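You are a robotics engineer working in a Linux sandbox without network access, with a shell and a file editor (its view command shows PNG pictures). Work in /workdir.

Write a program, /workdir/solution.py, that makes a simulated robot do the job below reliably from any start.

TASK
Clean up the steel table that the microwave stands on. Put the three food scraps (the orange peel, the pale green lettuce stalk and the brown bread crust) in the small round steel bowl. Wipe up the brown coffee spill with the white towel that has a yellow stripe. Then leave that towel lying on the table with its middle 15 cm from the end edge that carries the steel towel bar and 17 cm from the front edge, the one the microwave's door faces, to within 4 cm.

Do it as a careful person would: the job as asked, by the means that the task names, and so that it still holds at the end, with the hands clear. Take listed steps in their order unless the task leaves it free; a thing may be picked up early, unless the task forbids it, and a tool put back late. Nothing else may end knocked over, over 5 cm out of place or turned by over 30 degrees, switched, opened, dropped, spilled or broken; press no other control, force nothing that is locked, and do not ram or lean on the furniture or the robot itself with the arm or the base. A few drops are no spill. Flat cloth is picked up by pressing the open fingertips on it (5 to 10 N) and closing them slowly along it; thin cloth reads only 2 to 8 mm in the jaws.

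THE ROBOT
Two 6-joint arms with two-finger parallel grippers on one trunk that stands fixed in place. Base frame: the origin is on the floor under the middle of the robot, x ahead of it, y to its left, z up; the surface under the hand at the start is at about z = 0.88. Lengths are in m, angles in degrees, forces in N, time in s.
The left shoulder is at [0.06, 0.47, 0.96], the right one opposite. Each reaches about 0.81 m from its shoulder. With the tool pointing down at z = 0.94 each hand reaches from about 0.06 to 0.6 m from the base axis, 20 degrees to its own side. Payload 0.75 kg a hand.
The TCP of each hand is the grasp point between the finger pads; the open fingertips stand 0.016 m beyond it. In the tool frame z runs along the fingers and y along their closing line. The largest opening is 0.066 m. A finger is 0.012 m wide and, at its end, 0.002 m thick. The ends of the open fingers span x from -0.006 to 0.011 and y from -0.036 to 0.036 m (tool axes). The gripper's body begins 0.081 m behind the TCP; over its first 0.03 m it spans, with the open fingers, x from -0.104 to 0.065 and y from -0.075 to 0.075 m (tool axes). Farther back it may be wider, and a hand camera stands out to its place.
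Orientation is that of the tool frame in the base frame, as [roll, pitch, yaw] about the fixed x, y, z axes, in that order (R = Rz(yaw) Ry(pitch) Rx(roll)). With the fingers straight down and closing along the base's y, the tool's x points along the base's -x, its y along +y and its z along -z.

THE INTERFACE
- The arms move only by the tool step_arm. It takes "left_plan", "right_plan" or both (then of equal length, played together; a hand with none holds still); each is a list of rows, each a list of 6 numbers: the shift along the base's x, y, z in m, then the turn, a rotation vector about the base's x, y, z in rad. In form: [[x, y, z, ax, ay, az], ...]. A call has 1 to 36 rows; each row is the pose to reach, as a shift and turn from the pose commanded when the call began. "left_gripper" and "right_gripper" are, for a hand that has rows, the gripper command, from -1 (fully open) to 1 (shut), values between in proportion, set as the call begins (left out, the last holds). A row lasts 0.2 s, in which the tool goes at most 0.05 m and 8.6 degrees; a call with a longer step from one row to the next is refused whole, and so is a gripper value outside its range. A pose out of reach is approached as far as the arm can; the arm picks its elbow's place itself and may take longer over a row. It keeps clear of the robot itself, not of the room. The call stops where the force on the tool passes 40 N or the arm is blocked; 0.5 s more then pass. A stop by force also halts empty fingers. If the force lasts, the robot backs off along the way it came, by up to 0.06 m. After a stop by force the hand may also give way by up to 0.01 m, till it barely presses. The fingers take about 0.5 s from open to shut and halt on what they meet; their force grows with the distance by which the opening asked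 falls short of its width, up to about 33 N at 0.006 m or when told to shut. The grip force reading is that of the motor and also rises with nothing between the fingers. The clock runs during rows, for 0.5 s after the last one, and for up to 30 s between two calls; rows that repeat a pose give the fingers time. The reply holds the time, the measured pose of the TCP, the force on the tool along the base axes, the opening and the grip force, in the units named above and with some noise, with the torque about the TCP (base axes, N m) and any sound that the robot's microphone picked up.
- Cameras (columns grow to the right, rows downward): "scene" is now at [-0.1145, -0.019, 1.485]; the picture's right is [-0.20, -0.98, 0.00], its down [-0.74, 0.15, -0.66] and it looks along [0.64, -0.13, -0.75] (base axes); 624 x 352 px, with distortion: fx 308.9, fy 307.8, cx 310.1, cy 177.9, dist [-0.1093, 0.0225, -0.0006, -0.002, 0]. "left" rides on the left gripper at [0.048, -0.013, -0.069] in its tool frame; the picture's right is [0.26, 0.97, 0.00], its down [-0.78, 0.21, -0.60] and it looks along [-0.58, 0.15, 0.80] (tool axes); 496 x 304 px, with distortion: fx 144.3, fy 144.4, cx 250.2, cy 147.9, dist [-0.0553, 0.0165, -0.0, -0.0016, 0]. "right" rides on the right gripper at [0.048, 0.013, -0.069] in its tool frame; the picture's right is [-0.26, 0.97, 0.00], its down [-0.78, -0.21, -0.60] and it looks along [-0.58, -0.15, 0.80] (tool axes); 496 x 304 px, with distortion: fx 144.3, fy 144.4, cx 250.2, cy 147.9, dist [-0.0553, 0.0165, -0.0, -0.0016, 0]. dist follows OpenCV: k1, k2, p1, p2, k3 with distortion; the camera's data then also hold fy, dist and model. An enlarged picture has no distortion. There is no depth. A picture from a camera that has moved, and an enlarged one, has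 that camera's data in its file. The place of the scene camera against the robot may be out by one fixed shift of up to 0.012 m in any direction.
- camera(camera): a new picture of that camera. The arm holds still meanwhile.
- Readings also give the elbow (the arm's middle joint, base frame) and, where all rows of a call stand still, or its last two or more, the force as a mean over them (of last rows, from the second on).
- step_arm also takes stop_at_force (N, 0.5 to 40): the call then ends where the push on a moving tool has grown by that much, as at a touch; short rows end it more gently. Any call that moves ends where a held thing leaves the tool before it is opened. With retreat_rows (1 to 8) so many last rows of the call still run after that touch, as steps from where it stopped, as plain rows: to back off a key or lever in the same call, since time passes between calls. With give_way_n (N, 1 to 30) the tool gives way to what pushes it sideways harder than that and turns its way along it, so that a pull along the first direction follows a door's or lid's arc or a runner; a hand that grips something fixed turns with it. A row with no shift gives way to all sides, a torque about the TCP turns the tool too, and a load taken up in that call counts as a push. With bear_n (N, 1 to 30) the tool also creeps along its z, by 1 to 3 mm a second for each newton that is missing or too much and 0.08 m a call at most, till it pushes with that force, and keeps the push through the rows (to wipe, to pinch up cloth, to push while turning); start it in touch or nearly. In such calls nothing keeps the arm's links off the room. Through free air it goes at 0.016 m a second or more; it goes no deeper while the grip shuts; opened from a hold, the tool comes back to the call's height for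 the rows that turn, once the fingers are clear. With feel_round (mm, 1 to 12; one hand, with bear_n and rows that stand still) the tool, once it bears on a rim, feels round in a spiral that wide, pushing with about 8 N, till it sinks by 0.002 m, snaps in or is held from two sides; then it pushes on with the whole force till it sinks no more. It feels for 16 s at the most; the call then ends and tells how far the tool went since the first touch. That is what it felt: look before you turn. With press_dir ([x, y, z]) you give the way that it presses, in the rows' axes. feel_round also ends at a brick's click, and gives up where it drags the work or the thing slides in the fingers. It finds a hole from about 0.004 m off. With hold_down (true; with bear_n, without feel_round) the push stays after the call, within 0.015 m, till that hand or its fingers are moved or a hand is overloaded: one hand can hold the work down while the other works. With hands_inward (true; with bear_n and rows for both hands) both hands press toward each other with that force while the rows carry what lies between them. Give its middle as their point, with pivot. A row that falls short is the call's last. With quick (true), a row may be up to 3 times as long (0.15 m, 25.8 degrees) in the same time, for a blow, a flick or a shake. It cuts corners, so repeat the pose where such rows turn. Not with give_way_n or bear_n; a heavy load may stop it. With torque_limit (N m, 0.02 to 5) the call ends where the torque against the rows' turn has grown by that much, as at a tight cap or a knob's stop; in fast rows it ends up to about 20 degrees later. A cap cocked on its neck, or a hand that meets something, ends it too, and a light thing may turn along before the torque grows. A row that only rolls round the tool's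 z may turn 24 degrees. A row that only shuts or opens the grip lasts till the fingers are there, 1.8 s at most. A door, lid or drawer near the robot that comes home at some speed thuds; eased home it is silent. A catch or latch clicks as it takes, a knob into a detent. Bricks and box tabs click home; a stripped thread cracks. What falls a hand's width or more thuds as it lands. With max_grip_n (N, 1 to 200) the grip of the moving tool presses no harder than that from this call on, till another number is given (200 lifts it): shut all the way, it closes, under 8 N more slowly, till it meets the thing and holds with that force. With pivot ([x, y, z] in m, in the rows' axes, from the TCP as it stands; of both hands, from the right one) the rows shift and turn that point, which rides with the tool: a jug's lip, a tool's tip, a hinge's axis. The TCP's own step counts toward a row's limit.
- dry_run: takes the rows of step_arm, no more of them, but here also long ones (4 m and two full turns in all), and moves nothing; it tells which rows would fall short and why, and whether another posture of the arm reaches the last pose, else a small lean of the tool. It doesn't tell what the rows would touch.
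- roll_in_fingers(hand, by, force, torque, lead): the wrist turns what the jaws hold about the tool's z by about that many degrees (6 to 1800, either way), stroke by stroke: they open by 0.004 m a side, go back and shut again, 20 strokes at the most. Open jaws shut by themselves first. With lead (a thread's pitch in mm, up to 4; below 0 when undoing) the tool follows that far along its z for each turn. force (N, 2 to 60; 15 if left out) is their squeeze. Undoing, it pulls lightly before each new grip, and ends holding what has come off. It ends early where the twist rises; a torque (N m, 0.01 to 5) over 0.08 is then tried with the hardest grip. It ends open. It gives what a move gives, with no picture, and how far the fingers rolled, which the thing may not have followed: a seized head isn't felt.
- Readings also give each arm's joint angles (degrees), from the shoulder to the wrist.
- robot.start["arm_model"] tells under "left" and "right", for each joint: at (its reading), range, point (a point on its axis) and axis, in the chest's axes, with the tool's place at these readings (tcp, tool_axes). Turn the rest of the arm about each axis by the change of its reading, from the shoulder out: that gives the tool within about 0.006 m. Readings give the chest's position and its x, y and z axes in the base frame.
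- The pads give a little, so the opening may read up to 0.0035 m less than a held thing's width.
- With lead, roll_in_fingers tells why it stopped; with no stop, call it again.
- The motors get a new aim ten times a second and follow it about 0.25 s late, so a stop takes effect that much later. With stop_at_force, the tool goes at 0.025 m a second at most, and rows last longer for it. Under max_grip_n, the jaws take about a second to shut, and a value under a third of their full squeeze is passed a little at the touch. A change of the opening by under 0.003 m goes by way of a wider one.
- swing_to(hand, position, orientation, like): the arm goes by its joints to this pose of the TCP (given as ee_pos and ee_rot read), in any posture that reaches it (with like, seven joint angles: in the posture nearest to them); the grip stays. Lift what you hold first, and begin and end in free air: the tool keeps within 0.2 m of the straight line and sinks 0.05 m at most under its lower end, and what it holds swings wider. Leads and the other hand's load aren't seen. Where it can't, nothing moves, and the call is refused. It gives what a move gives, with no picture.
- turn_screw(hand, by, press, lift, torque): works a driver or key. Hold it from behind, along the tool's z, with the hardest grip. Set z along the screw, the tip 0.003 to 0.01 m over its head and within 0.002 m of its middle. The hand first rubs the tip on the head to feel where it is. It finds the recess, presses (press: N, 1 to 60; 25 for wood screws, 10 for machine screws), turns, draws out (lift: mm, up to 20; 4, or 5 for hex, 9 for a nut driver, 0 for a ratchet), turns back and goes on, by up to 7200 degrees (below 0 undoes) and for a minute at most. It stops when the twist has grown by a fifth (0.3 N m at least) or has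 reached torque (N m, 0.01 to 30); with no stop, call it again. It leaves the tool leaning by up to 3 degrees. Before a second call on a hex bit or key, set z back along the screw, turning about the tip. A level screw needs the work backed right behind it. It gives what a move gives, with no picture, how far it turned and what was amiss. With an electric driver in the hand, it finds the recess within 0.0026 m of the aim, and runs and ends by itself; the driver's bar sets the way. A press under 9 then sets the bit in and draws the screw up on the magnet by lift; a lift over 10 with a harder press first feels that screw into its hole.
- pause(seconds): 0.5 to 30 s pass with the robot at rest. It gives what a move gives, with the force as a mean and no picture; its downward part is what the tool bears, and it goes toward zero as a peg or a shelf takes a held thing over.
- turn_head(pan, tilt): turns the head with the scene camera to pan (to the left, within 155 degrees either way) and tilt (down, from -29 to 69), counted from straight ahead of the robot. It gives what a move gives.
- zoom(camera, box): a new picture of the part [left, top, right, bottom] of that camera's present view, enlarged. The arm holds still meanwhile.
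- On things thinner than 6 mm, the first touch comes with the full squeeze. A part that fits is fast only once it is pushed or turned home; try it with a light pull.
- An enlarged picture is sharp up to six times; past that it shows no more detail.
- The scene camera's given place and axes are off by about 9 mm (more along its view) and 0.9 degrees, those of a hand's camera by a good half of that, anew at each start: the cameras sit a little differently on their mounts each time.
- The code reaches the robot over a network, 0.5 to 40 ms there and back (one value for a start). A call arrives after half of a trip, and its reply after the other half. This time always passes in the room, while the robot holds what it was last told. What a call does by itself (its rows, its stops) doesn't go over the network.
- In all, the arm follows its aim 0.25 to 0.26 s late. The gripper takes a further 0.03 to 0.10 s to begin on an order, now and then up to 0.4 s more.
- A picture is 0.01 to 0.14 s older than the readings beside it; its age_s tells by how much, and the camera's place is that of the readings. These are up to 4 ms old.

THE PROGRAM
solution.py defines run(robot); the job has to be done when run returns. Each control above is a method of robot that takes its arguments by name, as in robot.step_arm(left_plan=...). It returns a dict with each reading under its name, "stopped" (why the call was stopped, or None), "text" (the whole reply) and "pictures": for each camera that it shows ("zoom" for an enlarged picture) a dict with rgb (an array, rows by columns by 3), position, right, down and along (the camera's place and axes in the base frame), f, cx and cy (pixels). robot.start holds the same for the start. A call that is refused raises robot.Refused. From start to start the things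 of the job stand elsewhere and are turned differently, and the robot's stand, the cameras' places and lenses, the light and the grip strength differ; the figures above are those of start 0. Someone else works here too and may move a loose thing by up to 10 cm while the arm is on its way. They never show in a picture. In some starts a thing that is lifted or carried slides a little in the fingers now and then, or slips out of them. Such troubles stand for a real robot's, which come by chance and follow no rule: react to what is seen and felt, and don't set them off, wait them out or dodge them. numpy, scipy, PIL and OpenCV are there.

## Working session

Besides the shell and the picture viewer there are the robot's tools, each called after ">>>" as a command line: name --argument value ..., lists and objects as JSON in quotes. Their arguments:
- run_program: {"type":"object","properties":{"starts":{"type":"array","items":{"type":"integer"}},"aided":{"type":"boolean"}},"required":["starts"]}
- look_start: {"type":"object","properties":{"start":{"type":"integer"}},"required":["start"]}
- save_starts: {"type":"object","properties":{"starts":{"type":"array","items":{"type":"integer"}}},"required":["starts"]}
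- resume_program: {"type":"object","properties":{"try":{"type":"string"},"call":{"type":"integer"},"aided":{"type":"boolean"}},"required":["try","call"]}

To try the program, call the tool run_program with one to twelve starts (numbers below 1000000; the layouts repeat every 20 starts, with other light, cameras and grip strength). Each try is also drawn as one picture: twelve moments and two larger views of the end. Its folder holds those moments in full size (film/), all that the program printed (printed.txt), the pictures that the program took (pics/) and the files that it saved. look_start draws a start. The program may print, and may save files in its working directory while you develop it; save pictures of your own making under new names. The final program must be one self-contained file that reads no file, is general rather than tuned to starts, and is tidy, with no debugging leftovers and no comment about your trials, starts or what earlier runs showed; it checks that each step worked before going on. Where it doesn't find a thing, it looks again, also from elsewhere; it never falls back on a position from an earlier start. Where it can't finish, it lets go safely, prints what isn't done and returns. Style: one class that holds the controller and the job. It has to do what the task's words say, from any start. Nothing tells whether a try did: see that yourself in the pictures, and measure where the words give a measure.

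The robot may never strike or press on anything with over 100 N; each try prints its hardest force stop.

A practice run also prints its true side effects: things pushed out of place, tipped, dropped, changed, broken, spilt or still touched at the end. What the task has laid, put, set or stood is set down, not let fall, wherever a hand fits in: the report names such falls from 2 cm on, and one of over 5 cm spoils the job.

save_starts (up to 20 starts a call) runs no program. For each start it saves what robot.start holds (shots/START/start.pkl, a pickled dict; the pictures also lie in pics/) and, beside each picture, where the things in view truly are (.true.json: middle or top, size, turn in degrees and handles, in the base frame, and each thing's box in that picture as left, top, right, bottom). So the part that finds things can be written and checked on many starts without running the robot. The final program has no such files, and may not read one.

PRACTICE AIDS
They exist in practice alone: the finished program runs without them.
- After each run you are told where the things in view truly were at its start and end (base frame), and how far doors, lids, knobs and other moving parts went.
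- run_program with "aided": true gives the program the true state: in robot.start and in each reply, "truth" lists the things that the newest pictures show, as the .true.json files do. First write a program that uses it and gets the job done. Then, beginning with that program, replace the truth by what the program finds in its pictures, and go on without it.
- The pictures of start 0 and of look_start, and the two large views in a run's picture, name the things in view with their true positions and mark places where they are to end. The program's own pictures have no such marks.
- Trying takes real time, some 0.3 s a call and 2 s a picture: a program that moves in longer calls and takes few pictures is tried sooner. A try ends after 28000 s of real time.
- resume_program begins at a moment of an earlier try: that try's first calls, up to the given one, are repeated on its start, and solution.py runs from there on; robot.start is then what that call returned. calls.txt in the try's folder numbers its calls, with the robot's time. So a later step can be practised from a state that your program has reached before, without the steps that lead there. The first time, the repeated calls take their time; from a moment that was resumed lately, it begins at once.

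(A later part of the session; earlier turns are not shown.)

```bash
cd /workdir; cat dev/p1_vision.py
```

```text
    # ------------------------------------------------------------------ picture geometry

    @staticmethod
    def unit(degrees):
        angle = np.radians(degrees)
        return np.stack([np.cos(angle), np.sin(angle)], axis=-1)

    @staticmethod
    def bearing(vector):
        return np.degrees(np.arctan2(vector[..., 1], vector[..., 0]))

    @staticmethod
    def wrap(degrees, period=360):
        return (degrees + period / 2) % period - period / 2

    @staticmethod
    def at_height(xy, z):
        xy = np.asarray(xy, float)
        return np.concatenate([xy, np.broadcast_to(z, xy.shape[:-1])[..., None]], axis=-1)

    def to_base(self, uv):
        return self.corner + np.asarray(uv) @ self.axes

    def to_table(self, xy):
        return (np.asarray(xy)[..., :2] - self.corner) @ self.axes.T

    def on_table(self, xy, margin=0.0):
        uv = self.to_table(xy)
        return np.all((uv > margin) & (uv < np.array(TABLE_SIZE) - margin), axis=-1)

    @staticmethod
    def project(pic, points):
        """Pixels of points; those that the lens cannot see land far outside the picture."""
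        d = points - pic["position"]
        depth = np.maximum(d @ pic["along"], 1e-3)
        x, y = d @ pic["right"] / depth, d @ pic["down"] / depth
        r2 = x * x + y * y
        k1, k2, p1, p2 = pic.get("dist", np.zeros(5))[:4]
        k = 1 + k1 * r2 + k2 * r2 * r2
        px = np.stack([pic["f"] * (x * k + 2 * p1 * x * y + p2 * (r2 + 2 * x * x)) + pic["cx"],
                       pic.get("fy", pic["f"]) * (y * k + p1 * (r2 + 2 * y * y) + 2 * p2 * x * y)
                       + pic["cy"]], axis=-1)
        return np.clip(px, -2e4, 2e4)

    @staticmethod
    def rays(pic, pixels):
        lens = np.array([[pic["f"], 0, pic["cx"]], [0, pic.get("fy", pic["f"]), pic["cy"]], [0, 0, 1]])
        flat = cv2.undistortPoints(np.array(pixels, float).reshape(-1, 1, 2), lens,
                                   np.array(pic.get("dist", np.zeros(5)), float))[:, 0]
        return flat[:, :1] * pic["right"] + flat[:, 1:] * pic["down"] + pic["along"]

    def on_plane(self, pic, pixels, z):
        """Where the rays of pixels meet the level plane at z (far away if they never do)."""
        rays = self.rays(pic, pixels)
        reach = (z - pic["position"][2]) / np.minimum(rays[:, 2:], -1e-3)
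        return pic["position"][:2] + rays[:, :2] * reach

    def sample(self, pic, image, xy, z):
        """The image's values at a grid of places on a level plane, and which of them it shows."""
        px = self.project(pic, self.at_height(xy, z)).astype(np.float32)
        height, width = image.shape[:2]
        seen = np.all((px > 1) & (px < [width - 2, height - 2]), axis=-1)
        return cv2.remap(image, px[..., 0], px[..., 1], cv2.INTER_LINEAR,
                         borderMode=cv2.BORDER_REPLICATE), seen

    @staticmethod
    def grid(first, second):
        return np.stack(np.meshgrid(first, second), axis=-1)

    def outline_mask(self, pic, points):
        mask = np.zeros(pic["rgb"].shape[:2], np.uint8)
        hull = cv2.convexHull(self.project(pic, points).round().astype(np.int32))
        return cv2.fillConvexPoly(mask, hull, 1) > 0

    @staticmethod
    def smoothed(pic, sigma=0.8):
        return cv2.GaussianBlur(pic["rgb"].astype(np.float32), (0, 0), sigma)

    def balanced(self, pic):
        """Red, green and blue, with the colour cast taken out by way of the grey steel."""
        rgb = self.smoothed(pic)
        top, low = rgb.max(axis=2), rgb.min(axis=2)
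        grey = (low > 0.7 * top) & (top > 70) & (top < 245)
        if grey.sum() > 500:
            cast = np.median(rgb[grey] / rgb[grey].mean(axis=1, keepdims=True), axis=0)
            rgb = rgb / np.clip(cast, 0.9, 1.1).astype(np.float32)
        return cv2.split(rgb)

    @staticmethod
    def blobs(mask, least):
        count, labels, stats, _ = cv2.connectedComponentsWithStats(mask.astype(np.uint8))
        return [labels == i for i in range(1, count) if stats[i, cv2.CC_STAT_AREA] >= least]

    @staticmethod
    def opened(mask):
        return cv2.morphologyEx(mask.astype(np.uint8), cv2.MORPH_OPEN, np.ones((3, 3))) > 0

    @staticmethod
    def pixels_of(mask):
        return np.argwhere(mask)[:, ::-1].astype(float)

    def outline_on_plane(self, pic, mask, z):
        outlines = cv2.findContours(mask.astype(np.uint8), cv2.RETR_EXTERNAL, cv2.CHAIN_APPROX_NONE)[0]
        return self.on_plane(pic, max(outlines, key=len)[:, 0], z).astype(np.float32)

    # ------------------------------------------------------------------ calibration by straight edges

    def find_edges(self, pic, hand=None):
        """Straight edges as pairs of rays to their ends, leaving out those of a hand's own fingers."""
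        scale = 260 if hand else 1.5 * pic["f"]
        middle = np.array([500, 320])
        flat = (self.grid(*map(np.arange, 2 * middle)) - middle) / scale
        frame = np.array([pic["right"], pic["down"]])
        px = self.project(pic, pic["position"] + flat @ frame + pic["along"]).astype(np.float32)
        grey = np.sqrt(255 * pic["rgb"].mean(axis=2, dtype=np.float32))
        straightened = cv2.remap(grey, px, None, cv2.INTER_CUBIC, borderMode=cv2.BORDER_REPLICATE)
        lines = cv2.createLineSegmentDetector(cv2.LSD_REFINE_STD, 0.6).detect(np.uint8(straightened.clip(0, 255)))[0]
        ends = (np.reshape([] if lines is None else lines, (-1, 2, 2)) - middle) / scale
        rays = ends @ frame + pic["along"]
        px = self.project(pic, pic["position"] + rays.mean(axis=1))
        keep = np.all((px > 3) & (px < np.array(grey.shape[::-1]) - 4), axis=1)
        keep &= np.linalg.norm(ends[:, 0] - ends[:, 1], axis=1) > 22 / scale
        if hand:
            x, y = (ends.mean(axis=1) * [1 if hand == "left" else -1, 1]).T
            keep &= ~((x < -0.32 - 0.33 * y) & (y > -0.45)) & ~((x > 0.25 + 0.1 * y) & (y > 0.3 * x - 0.39))
        return rays[keep] / np.linalg.norm(rays[keep], axis=-1, keepdims=True)

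    def fit_angles(self, views, spread):
        """The turns about given axes that make the edges of (edges, axes) views run along the table or upright."""
        rays = np.concatenate([edges for edges, _ in views])
        turns = np.concatenate([np.broadcast_to(axes, (len(edges), *axes.shape)) for edges, axes in views])
        directions = np.vstack([self.at_height(self.axes, 0.0), UP[:3]])
        normals = np.cross(rays[:, 0], rays[:, 1])
        length = np.linalg.norm(normals, axis=1, keepdims=True)
        normals, noise = normals / length, 0.005 + 0.0012 / length
        scale = noise * np.sqrt(np.maximum(1 - (rays.mean(axis=1) @ directions.T) ** 2, 0.06))

        def misfits(angles):
            turned = Rotation.from_rotvec(angles @ turns).apply(normals)
            slopes = np.cross(turned[:, None], directions) @ turns.transpose(0, 2, 1)
            return turned @ directions.T / scale, slopes / scale[..., None]

        misfit, slopes = misfits(np.zeros(len(spread)))
        longest = np.argsort(-length[:, 0])[:300]
        trials = np.array(list(itertools.product(*[np.linspace(-2.7, 2.7, 19) * wide if wide > 0.015 else [0]
                                                   for wide in spread])))
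        off = abs(misfit[longest, :, None] + slopes[longest] @ trials.T).min(axis=1) / (1 + 0.008 / noise[longest])
        votes = (np.exp(-off ** 2 / 2) * length[longest]).sum(axis=0) - 0.03 * ((trials / spread) ** 2).sum(axis=1)
        angles = trials[votes.argmax()]
        for tolerance in (3, 2.5, 2, 1.5, 1.5, 1.5):
            misfit, slopes = misfits(angles)
            nearest = np.arange(len(rays)), abs(misfit).argmin(axis=1)
            weighted = slopes[nearest].T / (1 + (misfit[nearest] / tolerance) ** 2) ** 2 / len(views) ** 0.5
            angles = angles - np.linalg.solve(weighted @ slopes[nearest] + np.diag(spread ** -2),
                                              weighted @ misfit[nearest] + angles / spread ** 2)
        return angles

    @staticmethod
    def corrected(pic, error, pivot):
        """The picture with its camera shifted, and turned about a pivot."""
        turn = Rotation.from_rotvec(error[3:])
        return dict(pic, position=pivot + turn.apply(pic["position"] - pivot) + error[:3],
                    **{axis: turn.apply(np.array(pic[axis])) for axis in ("right", "down", "along")})

    # ------------------------------------------------------------------ table and microwave

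    def find_displays(self, pic):
        """Rays to light blue digits on black within the robot's surroundings."""
        red, green, blue = cv2.split(self.smoothed(pic, 1.2))
        lit = (np.minimum(green, blue) - red > 18) & (green > 0.8 * blue) & (green > 70)
        found = []
        for blob in self.blobs(cv2.dilate(lit.astype(np.uint8), np.ones((7, 7))), 80):
            around = cv2.dilate(blob.astype(np.uint8), np.ones((7, 7))) > blob
            pixel = self.pixels_of(blob & lit).mean(axis=0)
            place = self.on_plane(pic, pixel, DISPLAY_Z)[0]
            if np.median(green[around]) < 60 and np.linalg.norm(place) < 1.5:
                found.append((place, self.rays(pic, pixel)[0]))
        return found

    def find_table(self, pic):
        """Fit the front and end edges of a bright top around the microwave's display."""
        steel = np.log(self.smoothed(pic).min(axis=2) + 10)
        us, vs = np.arange(-0.75, 0.75, 0.01), np.arange(-0.65, 0.55, 0.01)
        corners = self.grid(us, vs)
        plausible = np.all(corners < -0.18, axis=-1)
        best = (0.85, None, None)
        for (anchor, _), turn in itertools.product(self.find_displays(pic), range(0, 360, 2)):
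            axes = self.unit(np.array([turn + 90, turn]))
            if anchor @ axes[1] < 0.2:
                continue
            view, seen = self.sample(pic, steel, anchor + corners @ axes, TABLE_Z)
            across = np.clip(np.roll(view, -1, 1) - np.roll(view, 1, 1), -0.7, 0.7) * seen
            inward = np.clip(np.roll(view, -1, 0) - np.roll(view, 1, 0), -0.7, 0.7) * seen
            front = cv2.blur(inward, (70, 1), anchor=(0, 0))
            end = cv2.blur(across, (1, 55), anchor=(0, 0))
            top = cv2.blur(view, (70, 15), anchor=(0, 0))
            score = (front + end + 0.5 * np.minimum(top - 4.6, 0.2)) * plausible
            at = np.unravel_index(score.argmax(), score.shape)
            if score[at] > best[0]:
                best = (score[at], anchor + corners[at] @ axes, axes)
        if best[1] is not None:
            self.corner, self.axes = best[1:]
        return best[1] is not None

    def refine_table(self, pic):
        """Lay both edges exactly on the step from the bright top to what lies around it."""
        steel = np.log(self.smoothed(pic).min(axis=2) + 10)
        offsets = np.arange(-0.03, 0.03, 0.001)
        strips = (self.grid(np.arange(0.03, 0.7, 0.005), offsets),
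                  self.grid(np.arange(0.03, 0.45, 0.005), offsets)[..., ::-1])
        best = None
        for turn in self.bearing(self.axes[1]) + np.arange(-3, 3.1, 0.25):
            axes = self.unit(np.array([turn + 90, turn]))
            score, shift = 0, []
            for strip in strips:
                view, seen = self.sample(pic, steel, self.corner + strip @ axes, TABLE_Z)
                steps = (np.clip(view[6:] - view[:-6], -1, 1) * seen[3:-3]).mean(axis=1)
                score += steps.max()
                shift.append(offsets[3 + steps.argmax()])
            if best is None or score > best[0]:
                best = (score, self.corner + np.array(shift[::-1]) @ axes, axes)
        self.corner, self.axes = best[1:]

    def find_microwave(self, wide, close):
        """The (u, v) of the display on the microwave's front, from the front's black lower edge."""
        displays = [d for d in self.find_displays(wide) if self.on_table(d[0])]
        if not displays:
            return None
        place, ray = displays[0]
        u, v = self.to_table(place)
        vs = np.arange(v - 0.05, v + 0.05, 0.001)
        strip = self.to_base(self.grid(np.arange(u, u + 0.35, 0.005), vs))
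        view, seen = self.sample(close, np.log(self.smoothed(close).mean(axis=2) + 5), strip, TABLE_Z + 0.005)
        steps = (np.clip(view[:-10] - view[10:], -1, 1) * seen[5:-5]).mean(axis=1)
        front = vs[5 + steps.argmax()]
        along = self.axes @ ray[:2]
        return np.array([u + (front - v) * along[0] / along[1], front])

    # ------------------------------------------------------------------ loose things

    def find_bowl(self, pic, near, span):
        """The middle of the bowl's rim within span of a place, and how much of the rim shows."""
        step = 0.002
        count = int((span + BOWL_RADIUS) / step) + 4
        offsets = self.grid(*[np.arange(-count, count + 1) * step] * 2)
        size = int(BOWL_RADIUS / step) + 3
        spokes = offsets[count - size:count + size + 1, count - size:count + size + 1] @ [1, 1j]
        ring = np.exp(-((abs(spokes) - BOWL_RADIUS) / step) ** 2 / 2)
        ring = ring / ring.sum() * np.exp(2j * np.angle(spokes))
        bright = np.log(self.smoothed(pic, 0.6).mean(axis=2) + 20)
        view, seen = self.sample(pic, bright, near + offsets, TABLE_Z + BOWL_HEIGHT)
        slope = cv2.Sobel(view, cv2.CV_64F, 1, 0) + 1j * cv2.Sobel(view, cv2.CV_64F, 0, 1)
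        edges = slope ** 2 / (abs(slope) ** 2 + 0.3 ** 2) * seen
        score = cv2.filter2D(edges.real, -1, ring.real) + cv2.filter2D(edges.imag, -1, ring.imag)
        score *= (np.linalg.norm(offsets, axis=-1) < span) & self.on_table(near + offsets)
        at = np.unravel_index(score.argmax(), score.shape)
        return near + offsets[at], score[at]

    def bowl_mask(self, pic, bowl):
        circle = self.unit(np.arange(0, 360, 10))
        return self.outline_mask(pic, np.vstack([
            self.at_height(bowl + (BOWL_RADIUS + 0.003) * circle, TABLE_Z + BOWL_HEIGHT),
            self.at_height(bowl + 0.058 * circle, TABLE_Z + 0.02),
            self.at_height(bowl + 0.04 * circle, TABLE_Z)]))

    def food_colours(self, pic):
        """Masks of pale green and of orange to brown."""
        red, green, blue = self.balanced(pic)
        yellow = (green - blue) / (green + 15)
        bleached = (green > 0.88 * green.max()) & (2 * green - red - blue > 0.08 * green) & (green > red)
        pale_green = (green > 0.97 * red) & (yellow > 0.17) & (green > 40) | bleached
        warm = ((yellow > 0.27) & (green <= 0.97 * red) & (green > 0.52 * red) & (red > 50)
                & (green - blue > 0.7 * (red - green)))
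        return pale_green, warm

    def find_scraps(self, pic, hidden=False):
        """Scraps as rectangles around their lit tops, outside the hidden part of the picture."""
        red, green, blue = self.balanced(pic)
        hidden = np.broadcast_to(hidden, red.shape)
        cut = cv2.dilate(np.pad(hidden, 1, constant_values=True).astype(np.uint8), np.ones((5, 5)))[1:-1, 1:-1] > 0
        pale_green, warm = self.food_colours(pic)
        found = []
        for mask, shade in itertools.product((pale_green | warm, pale_green, warm), (0.62, 0.3, 0.8)):
            for blob in self.blobs(self.opened(mask & ~hidden), 40):
                top = self.opened(blob & (green > shade * np.percentile(green[blob], 75)))
                if top.sum() < 30:
                    continue
                outline = self.outline_on_plane(pic, top, TABLE_Z + SCRAP_HEIGHT - 0.003)
                middle, size, turn = cv2.minAreaRect(outline)
                pallor = np.median(blue[top] / (green[top] + 1))
                stripe = pallor < 0.27 and np.median(green[top] / red[top]) > 0.85
                if (self.on_table(middle, -0.02) and not stripe and 0.01 < min(size) < 0.055
                        and 0.024 < max(size) < 0.075 and cv2.contourArea(outline) > 0.68 * size[0] * size[1]
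                        and all(np.linalg.norm(other["xy"] - middle) > 0.022 for other in found)):
                    found.append({"xy": np.array(middle), "turn": turn + 90 * (size[1] > size[0]),
                                  "size": np.sort(size)[::-1] + 0.002, "whole": not (blob & cut).any(),
                                  "whitish": pallor > 0.84})
        return found

    @staticmethod
    def strip_through(places):
        """The length and middle of a strip of places, and the directions along and across it."""
        along, across = np.linalg.eigh(np.cov(places.T))[1].T[::-1]
        middle = places.mean(axis=0)
        ends = np.percentile((places - middle) @ along, [0.5, 99.5])
        return ends[1] - ends[0], middle + along * ends.mean(), along, across

    def find_stripe(self, pic):
        """The longest yellow strip on the table, with the pieces that ripples and folds have cut off from it."""
        red, green, blue = self.balanced(pic)
        yellow = (blue < 0.36 * green) & (green > 0.76 * red) & (green < 1.1 * red) & (green > 70)
        pieces = [self.on_plane(pic, self.pixels_of(blob & yellow), TABLE_Z + 0.007)
                  for blob in self.blobs(cv2.dilate(yellow.astype(np.uint8), np.ones((5, 5))), 60)]
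        strips = [(self.strip_through(piece), piece) for piece in pieces if self.on_table(piece.mean(axis=0), -0.02)]
        strips = [(strip, piece) for strip, piece in strips if strip[0] < 0.3]
        if not strips:
            return None
        length, middle, along, across = max((strip for strip, _ in strips), key=lambda strip: strip[0])
        aside, least = (0.035, 0.08) if length > 0.065 else (TOWEL_SIZE[0], 0.14)
        reach = [max(TOWEL_SIZE[0] + 0.02 - length / 2, length / 2), aside]
        stripe = self.strip_through(np.vstack([
            piece for _, piece in strips
            if np.all(np.percentile(abs((piece - middle) @ np.array([along, across]).T), 80, axis=0) < reach)]))
        return stripe if least < stripe[0] < max(length, TOWEL_SIZE[0]) + 0.04 else None

    def find_towel(self, pic):
        """The towel's middle and turn, from its stripe and the side on which the cloth lies."""
        stripe = self.find_stripe(pic)
        if stripe is None:
            return None
        _, middle, along, across = stripe
        white = np.min(self.balanced(pic), axis=0)

        def likeness(side):
            patch = self.grid(np.linspace(-0.06, 0.06, 15), np.linspace(0.025, 0.125, 15))
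            places = middle + patch @ np.array([along, side * across])
            view, seen = self.sample(pic, white, places, TABLE_Z + 0.005)
            level = np.percentile(view * seen * self.on_table(places), [15, 85])
            known = self.towel_side is not None and side * across @ self.towel_side > 0.5
            return known, 2 * level[0] - level[1]

        self.towel_side = inward = max((1, -1), key=likeness) * across
        return {"xy": middle + STRIPE_TO_MIDDLE * inward, "turn": self.bearing(along), "inward": inward,
                "size": TOWEL_SIZE}

    def find_spill(self, pic):
        """The outline, in (u, v), of the largest dark brown patch on the table."""
        red, green, blue = self.balanced(pic)
        brown = (blue < 0.3 * red - 1) & (green < 0.6 * red) & (red > 12)
        best = (0.0006, None)
        for blob in self.blobs(self.opened(brown), 60):
            places = self.on_plane(pic, self.pixels_of(blob), TABLE_Z).astype(np.float32)
            outline = cv2.convexHull(places)[:, 0]
            area = cv2.contourArea(outline)
            if self.on_table(outline).all() and best[0] < area < 0.03:
                best = (area, self.to_table(outline))
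        return best[1]
```

```bash
cd /workdir; cat dev/p2_plan.py
```

```text
    # ------------------------------------------------------------------ the arm among the things

    def tool_axes(self, poses):
        """The tool's x, y and z axes as rows."""
        ahead, lean = self.unit(poses[..., 3]), np.radians(poses[..., 4:])
        return np.stack([np.concatenate([-ahead * np.cos(lean), -np.sin(lean)], axis=-1),
                         self.at_height(self.unit(poses[..., 3] + 90), 0.0),
                         np.concatenate([ahead * np.sin(lean), -np.cos(lean)], axis=-1)], axis=-2)

    def azimuth(self, hand, places):
        return self.bearing(places[..., :2] - self.shoulder[hand][:2])

    def unwound(self, hand, poses):
        """The poses with their headings within half a turn of the arm's own direction."""
        poses, azimuth = np.array(poses, float), self.azimuth(hand, poses)
        poses[..., 3] = azimuth + self.wrap(poses[..., 3] - azimuth)
        return poses

    def limbs(self, hand, poses):
        """The directions of upper arm, forearm and fingers."""
        fingers = self.tool_axes(poses)[..., 2, :]
        wrist = poses[..., :3] - WRIST_TO_TCP * fingers - self.shoulder[hand]
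        span = np.linalg.norm(wrist, axis=-1)
        slope = np.arcsin(wrist[..., 2] / span) + np.arccos(
            np.clip((UPPER_ARM ** 2 + span ** 2 - FOREARM ** 2) / (2 * UPPER_ARM * span), -1, 1))
        upper = self.at_height(self.unit(self.bearing(wrist)) * np.cos(slope)[..., None], np.sin(slope))
        return upper, (wrist - UPPER_ARM * upper) / FOREARM, fingers

    def jacobian(self, hand, poses):
        """For each joint from the base to the wrist, the shift and turn of the tool per rad."""
        upper, fore, fingers = self.limbs(hand, poses)
        from_wrist = WRIST_TO_TCP * fingers
        from_elbow = from_wrist + FOREARM * fore
        from_shoulder = from_elbow + UPPER_ARM * upper
        side = self.at_height(self.unit(self.bearing(from_shoulder - from_wrist) - 90), 0.0)
        bend = np.cross(fore, fingers)
        bend /= np.linalg.norm(bend, axis=-1, keepdims=True) + 1e-9
        axes = np.stack([np.broadcast_to(UP[:3], side.shape), side, side, fore, bend, fingers], axis=-2)
        levers = np.stack([from_shoulder, from_shoulder, from_elbow, from_wrist, from_wrist, from_wrist], axis=-2)
        return np.concatenate([np.cross(axes, levers), axes], axis=-1)

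    def spare_reach(self, hand, poses):
        """How much farther the arm could stretch; below zero where a joint would pass its range."""
        upper, fore, fingers = self.limbs(hand, poses)
        wrist = UPPER_ARM * upper + FOREARM * fore
        pitch = np.degrees(np.arccos(np.clip(np.sum(fore * fingers, axis=-1), -1, 1)))
        twist = self.wrap(poses[..., 3] - self.bearing(wrist))
        within = ((upper[..., 2] > 0.17) & (pitch > 15) & (pitch < 121) & (abs(twist) < 125)
                  & (np.hypot(wrist[..., 0], wrist[..., 1]) > 0.17))
        return np.where(within, UPPER_ARM + FOREARM - 0.004 - np.linalg.norm(wrist, axis=-1), -1.0)

    def balls(self, poses, shape):
        """Middles and radii of balls that ride with the tool."""
        return poses[..., None, :3] + shape[:, :3] @ self.tool_axes(poses), shape[:, 3]

    @staticmethod
    def finger_shape(opening):
        finger = FINGER + [0, opening / 2, 0, 0]
        return np.vstack([finger, finger * [1, -1, 1, 1]])

    @staticmethod
    def body_shape(hand):
        body = BODY.copy()
        body[CAMERA_BALL, 1] = -0.015 if hand == "left" else 0.015
        return body

    @staticmethod
    def box_gap(points, radii, low, high):
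        beyond = np.maximum(low - points, points - high)
        gap = np.linalg.norm(np.maximum(beyond, 0), axis=-1) + np.minimum(beyond.max(axis=-1), 0)
        return (gap - radii).min(axis=-1)

    def slab_gap(self, points, radii, thing, height):
        """The gap to a flat rectangular thing on the table."""
        local = (points[..., :2] - thing["xy"]) @ self.unit(thing["turn"] + np.array([0, 90])).T
        half = thing["size"] / 2
        return self.box_gap(self.at_height(local, points[..., 2]), radii,
                            np.r_[-half, 0], np.r_[half, TABLE_Z + height])

    def bowl_gap(self, points, radii):
        """The gap to the bowl's wall, which curves up from a flat bottom."""
        curve = BOWL_HEIGHT - 0.003
        out = np.maximum(np.linalg.norm(points[..., :2] - self.bowl["xy"], axis=-1) - (BOWL_RADIUS - curve), 0)
        over = points[..., 2] - TABLE_Z - BOWL_HEIGHT
        return (np.where(over < 0, abs(np.hypot(out, over) - curve), np.hypot(out - curve, over)) - radii).min(axis=-1)

    def microwave_gap(self, points, radii, parts):
        local = self.at_height(self.to_table(points) - self.microwave, points[..., 2])
        return np.min([self.box_gap(local, radii, *box) for box in parts], axis=0)

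    def furniture_gap(self, points, radii):
        """The gap to the microwave and to whatever stands beyond the table's far end."""
        local = self.at_height(self.to_table(points), points[..., 2])
        return np.minimum(self.microwave_gap(points, radii, MICROWAVE), self.box_gap(local, radii, *BEYOND))

    def gaps(self, hand, poses, opening, target=None):
        """The hand's gaps to the furniture, the controls, the table, the bowl and the low things but the target."""
        body = self.body_shape(hand)
        points, radii = self.balls(poses, np.vstack([body, self.finger_shape(opening)]))
        low = [self.slab_gap(points, radii, scrap, SCRAP_HEIGHT) for scrap in self.scraps if scrap is not target]
        if self.towel is not None and self.towel is not target:
            low.append(self.slab_gap(points, radii, self.towel, 0.008))
        free = np.ones(poses.shape[:-1])
        return {"furniture": self.furniture_gap(points, radii), "controls": self.microwave_gap(points, radii, CONTROLS),
                "table": (points[..., :len(body), 2] - body[:, 3]).min(axis=-1) - TABLE_Z,
                "bowl": free if self.bowl is None or self.bowl is target else self.bowl_gap(points, radii),
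                "low": np.min(low + [free], axis=0)}

    @staticmethod
    def shortfall(value, wanted, scale):
        return (np.maximum(wanted - value, 0) / scale) ** 2

    def risk(self, hand, poses, opening, target=None, bowl_room=0.02):
        """A cost that grows as room and reach run out, and is infinite where they have."""
        gaps, spare = self.gaps(hand, poses, opening, target), self.spare_reach(hand, poses)
        cost = (self.shortfall(gaps["furniture"], self.wanted_room, 0.007) + self.shortfall(gaps["table"], 0.02, 0.008)
                + self.shortfall(gaps["bowl"], bowl_room, 0.005) + self.shortfall(gaps["low"], 0.01, 0.004)
                + self.shortfall(gaps["controls"], 0.032, 0.003) + self.shortfall(spare, self.wanted_reach, 0.011))
        possible = ((spare > 0.008) & (gaps["furniture"] > 0) & (gaps["controls"] > 0.01) & (gaps["table"] > 0.002)
                    & (gaps["bowl"] > 0))
        return np.where(possible, cost, np.inf)

    # ------------------------------------------------------------------ planning

    @staticmethod
    def combinations(*choices):
        return [values.ravel() for values in np.meshgrid(*choices, indexing="ij")]

    def touching(self, xy, heading, lean):
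        """Poses with the fingertips on the table on both sides of xy."""
        sin, cos = np.sin(np.radians(lean)), np.cos(np.radians(lean))
        return np.column_stack([xy - 0.011 * sin[:, None] * self.unit(heading),
                                TABLE_Z + 0.016 * cos + 0.011 * sin, heading, lean])

    def backed_off(self, poses):
        """The poses raised, and drawn back as far as the fingers lean."""
        poses = poses + (HOVER + 0.03) * UP
        poses[..., :2] -= 0.045 * np.sin(np.radians(poses[..., 4:])) * self.unit(poses[..., 3])
        return poses

    def change(self, poses, earlier):
        """A cost for giving up an earlier plan."""
        if earlier is None:
            return 0.0
        return (self.wrap(poses[:, 3] - earlier[3]) / 15) ** 2 + ((poses[:, 4] - earlier[4]) / 10) ** 2

    def plan_grasp(self, hand, scrap, earlier=None):
        """The best (cost, pose, opening) to take a scrap."""
        side, skew, lean, short = self.combinations([0, 90, 180, 270], np.arange(-40, 41, 5),
                                                    np.arange(0, 53, 4), [-0.008, 0, 0.005, 0.01, 0.015])
        heading = scrap["turn"] + side + skew
        length = np.where(side % 180 == 0, *scrap["size"])
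        poses = self.touching(scrap["xy"] - short[:, None] * self.unit(scrap["turn"] + side), heading, lean)
        cost = ((skew / 14) ** 2 + (lean / 35) ** 2 + (short / length * 6) ** 2 + self.change(poses, earlier)
                + (self.wrap(heading - self.azimuth(hand, poses)) / 90) ** 2)
        for failed_hand, pose in self.failed_grasps:
            if failed_hand == hand and np.linalg.norm(pose[:2] - scrap["xy"]) < 0.04:
                cost += 3 * np.exp(-(self.wrap(heading - pose[3]) / 20) ** 2)
        usable = (self.spare_reach(hand, poses) > 0) & (short < 0.3 * length)
        core, best = dict(scrap, size=scrap["size"] - 2 * SCRAP_ROUNDING), (np.inf, None, None)
        for aside, opening in itertools.product((0, 0.005, -0.005), (FULL_OPENING, 0.058, 0.05, 0.043)):
            tried = poses.copy()
            tried[:, :2] += aside * self.unit(heading + 90)
            slack = self.slab_gap(*self.balls(tried, self.finger_shape(opening)), core, SCRAP_HEIGHT) - SCRAP_ROUNDING
            total = cost + abs(aside) / 0.005 + self.shortfall(slack, 0.014, 0.003)
            hopeful = usable & (slack > 0.004) & (total < best[0])
            if not hopeful.any():
                continue
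            tried = tried[hopeful]
            stages = np.array([tried, tried + HOVER * UP, self.backed_off(tried)])
            total = total[hopeful] + self.risk(hand, stages, opening, scrap).max(axis=0)
            if total.min() < best[0]:
                best = (total.min(), self.unwound(hand, tried[total.argmin()]), opening)
        return best

    def load_shape(self, scrap, pose):
        """Balls in tool axes for a scrap gripped at this pose: its middle, then its corners."""
        corners = np.array([[0, 0], [1, 1], [1, -1], [-1, 1], [-1, -1]]) * (scrap["size"] - SCRAP_HEIGHT) / 2
        points = self.at_height(scrap["xy"] + corners @ self.unit(scrap["turn"] + np.array([0, 90])),
                                TABLE_Z + SCRAP_HEIGHT / 2)
        return np.column_stack([(points - pose[:3]) @ self.tool_axes(pose).T, np.full(5, SCRAP_HEIGHT / 2)])

    def plan_drop(self, hand, load):
        """The best (cost, pose) to let go of a load low in the bowl, beside what lies there or is still to come."""
        bowl, offsets = self.bowl["xy"], np.arange(-0.025, 0.026, 0.0125)
        outward = self.unit(self.azimuth(hand, bowl) + np.array([0, 90]))
        twist, lean, far, aside = self.combinations(np.arange(-60, 61, 15), [0, 10, 20, 28, 35, 40, 45, 50, 55, 60, 65],
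                                                    offsets, offsets)
        poses = np.column_stack([np.zeros((len(lean), 3)), self.azimuth(hand, bowl) + twist, lean])
        poses[:, :2] = bowl + np.column_stack([far, aside]) @ outward - self.balls(poses, load)[0][:, 0, :2]
        wanted = 0.025 if self.delivered < SCRAP_COUNT - 1 else 0.01
        cost = ((np.hypot(far, aside) - wanted) / 0.012) ** 2 + (twist / 60) ** 2 + (lean / 40) ** 2
        usable = self.spare_reach(hand, poses + CARRY_Z * UP) > 0
        if not usable.any():
            return np.inf, None
        poses, cost = poses[usable] + np.arange(CARRY_Z, TABLE_Z + 0.02, -0.006)[:, None, None] * UP, cost[usable]
        points, radii = self.balls(poses, load)
        risk = self.risk(hand, poses, 2 * abs(load[:, 1]).max() + SCRAP_HEIGHT + 0.01, bowl_room=0.011)
        risk[self.bowl_gap(points, radii) < 0.001] = np.inf
        for other in self.in_bowl:
            apart = np.linalg.norm(points[..., None, :] - np.r_[bowl, 0] - other, axis=-1).min(axis=(2, 3))
            risk += 15 * (apart < SCRAP_HEIGHT) + self.shortfall(apart, SCRAP_HEIGHT, 0.003)
        height = points[..., 0, 2] - SCRAP_HEIGHT / 2 - TABLE_Z - 0.004
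        total = (cost + np.maximum.accumulate(risk) + np.where(height < 0.052, (height / 0.009) ** 2, np.inf)
                 + 10 * self.failed_drops[hand])
        return total.min(), self.unwound(hand, poses[np.unravel_index(total.argmin(), total.shape)])

    def plan_relay(self, giver, taker, target=None):
        """The best (cost, pose) to set a scrap down on the table where the taker can pick it up."""
        spots = self.to_base(self.grid(np.arange(0.06, 0.8, 0.025), np.arange(0.055, 0.3, 0.025)).reshape(-1, 2))
        headings, leans = np.arange(0, 360, 15), np.arange(0, 49, 8)
        index, heading, lean = self.combinations(np.arange(len(spots)), headings, leans)
        poses = self.touching(spots[index], heading, lean)
        costs = {}
        for hand in (giver, taker):
            cost = np.full(len(poses), np.inf)
            usable = self.spare_reach(hand, poses) > 0
            cost[usable] = self.risk(hand, poses[usable], FULL_OPENING, target, 0.03) + (lean[usable] / 35) ** 2
            costs[hand] = cost.reshape(len(spots), len(headings), len(leans))
        taking = costs[taker].min(axis=2, keepdims=True)
        total = costs[giver] + np.minimum(taking, np.roll(taking, len(headings) // 2, axis=1))
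        room = self.shortfall(self.to_table(spots)[:, 1], 0.1, 0.04)
        for thing, height in [(scrap, SCRAP_HEIGHT) for scrap in self.scraps] + [(self.towel, 0.008)]:
            if thing is not None and thing is not target:
                gap = self.slab_gap(self.at_height(spots, TABLE_Z)[:, None], 0.035, thing, height)
                room += self.shortfall(gap, 0.02, 0.005)
        if self.spill is not None:
            gap = np.linalg.norm(self.to_table(spots)[:, None] - self.spill, axis=-1).min(axis=1)
            room += self.shortfall(gap, 0.08, 0.01)
        total += room[:, None, None]
        return total.min(), self.unwound(giver, poses[total.argmin()])

    def plan_rim_hold(self, hand, shift):
        """The best (cost, pose) to hold the bowl by its rim and slide it this far over free table."""
        way = np.linspace(0, 1, 5)[:, None] * np.r_[shift, 0, 0, 0]
        places = self.at_height(self.bowl["xy"] + way[1:, :2], TABLE_Z)
        gaps = [self.slab_gap(places, 0.8 * BOWL_RADIUS, thing, SCRAP_HEIGHT)
                for thing in (self.towel, *self.scraps) if thing is not None]
        if min(gaps + [self.furniture_gap(places, BOWL_RADIUS + 0.02)]) < 0 or not self.on_table(places[-1], 0.06):
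            return np.inf, None
        spoke, side, lean = self.combinations(np.arange(0, 360, 15), [90, -90], [0, 10, 20, 30])
        rim = self.at_height(self.bowl["xy"] + BOWL_RADIUS * self.unit(spoke), TABLE_Z + BOWL_HEIGHT)
        poses = np.column_stack([rim, spoke + side, lean])
        cost = (self.risk(hand, poses + way[:, None], RIM_OPENING, self.bowl).max(axis=0) + (lean / 20) ** 2
                + (self.wrap(poses[:, 3] - self.azimuth(hand, poses)) / 60) ** 2)
        return cost.min(), self.unwound(hand, poses[cost.argmin()])

    def plan_room(self):
        """The hand and the shift of the bowl that give room to grasp, where all scraps left are hemmed in by it."""
        bowl = self.bowl

        def difficulty(shift):
            self.bowl = {"xy": bowl["xy"] + shift}
            cost = min(self.plan_grasp(hand, scrap)[0] for hand in HANDS for scrap in self.scraps)
            self.bowl = bowl
            return cost

        least, best = difficulty(0) - 8, None
        for far, turn in itertools.product((0.04, 0.08, 0.12), range(0, 360, 30)) if least > 8 else ():
            shift = far * self.unit(turn)
            cost, hand = min((self.plan_rim_hold(hand, shift)[0], hand) for hand in HANDS)
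            cost += far / 0.06 + self.shortfall(self.to_table(bowl["xy"] + shift), 0.1, 0.015).sum()
            cost += difficulty(shift) if cost < least else 0
            if cost < least:
                least, best = cost, (hand, shift)
        return best

    def plan_pinch(self, path):
        """The hand and the pose that can pinch the towel squarely at its middle and slide it along a path of (u, v)."""
        places, options = np.vstack([self.towel["xy"], self.to_base(path)]), []
        shift = PINCHES[self.failed_pinches % len(PINCHES)][2:]
        for hand, side, skew, lean in itertools.product(HANDS, range(0, 360, 90), (0, -10, 10), range(0, 33, 4)):
            heading = self.towel["turn"] + side + skew
            poses = self.touching(places + shift @ self.unit(heading + np.array([0, 90])),
                                  *np.outer([heading, lean], np.ones(len(places)))) + TOWEL_HEIGHT * UP
            twist = self.wrap(heading - self.azimuth(hand, poses[0]))
            cost = (self.risk(hand, poses, FULL_OPENING, self.towel).max() + ((lean - 16) / 16) ** 2
                    + (twist / 40) ** 2 + (skew / 7) ** 2)
            options.append((cost, hand, self.unwound(hand, poses[0])))
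        cost, hand, pose = min(options, key=lambda option: option[0])
        if np.isinf(cost):
            raise Trouble("no hand can slide the towel there")
        return hand, pose

    def plan_look(self, hand, spot):
        """A pose well clear of the furniture from which the hand's camera looks down on a spot, if there is one."""
        back, aside, lean = self.combinations([0.04, 0.1, 0.16], [0, 0.04, 0.08], [0, 15, 30])
        heading = np.full(len(lean), self.azimuth(hand, spot))
        places = spot - back[:, None] * self.unit(heading) - aside[:, None] * self.axes[1]
        poses = np.column_stack([self.at_height(places, SEARCH_Z), heading, lean])
        cost = (self.risk(hand, poses, FULL_OPENING) + (back + aside) / 0.05 + lean / 20
                + self.shortfall(self.gaps(hand, poses, FULL_OPENING)["furniture"], 0.075, 0.015))
        return poses[cost.argmin()] if cost.min() < 12 else None

    def plan_route(self, hand, start, goal, target=None):
        """Waypoints to the goal: straight, or round a corner where that leaves more room."""
        share, back, rise, lean = self.combinations([0.5, 0.1, 0.9], [0, 0.03, 0.07, 0.13], [0, 0.03, 0.08], [0, 1, 2])
        corners = start + share[:, None] * (goal - start) + rise[:, None] * UP
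        corners[:, :2] -= back[:, None] * self.axes[1]
        corners[:, 4] = np.choose(lean, [corners[:, 4], start[4], goal[4]])
        steps = np.linspace(0, 1, 16)[:, None, None]
        ways = np.concatenate([start + steps * (corners - start), corners + steps * (goal - corners)])
        gaps, spare = self.gaps(hand, ways, self.opening[hand], target), self.spare_reach(hand, ways)
        wanted = {"furniture": 0.04, "controls": 0.05, "table": 0.02, "bowl": 0.02, "low": 0.02}
        cost = back / 0.05 + rise / 0.03 + 0.2 * (lean > 0) + 0.1 * (share != 0.5)
        cost += sum(self.shortfall(gaps[name], wanted[name], 0.004).mean(axis=0) for name in wanted)
        cost += self.shortfall(np.maximum(spare, -0.01), 0.035, 0.005).mean(axis=0)
        for name in ("furniture", "controls", "bowl"):
            cost[gaps[name].min(axis=0) < np.minimum(0.004, gaps[name][[0, -1]].min(axis=0) - 0.004)] = np.inf
        if self.load[hand] is not None:
            cost += 20 * (~self.on_table(ways, 0.04)).mean(axis=0)
        if np.isinf(cost.min()):
            raise Trouble("there is no free way for the hand")
        return [corners[cost.argmin()], goal]
```

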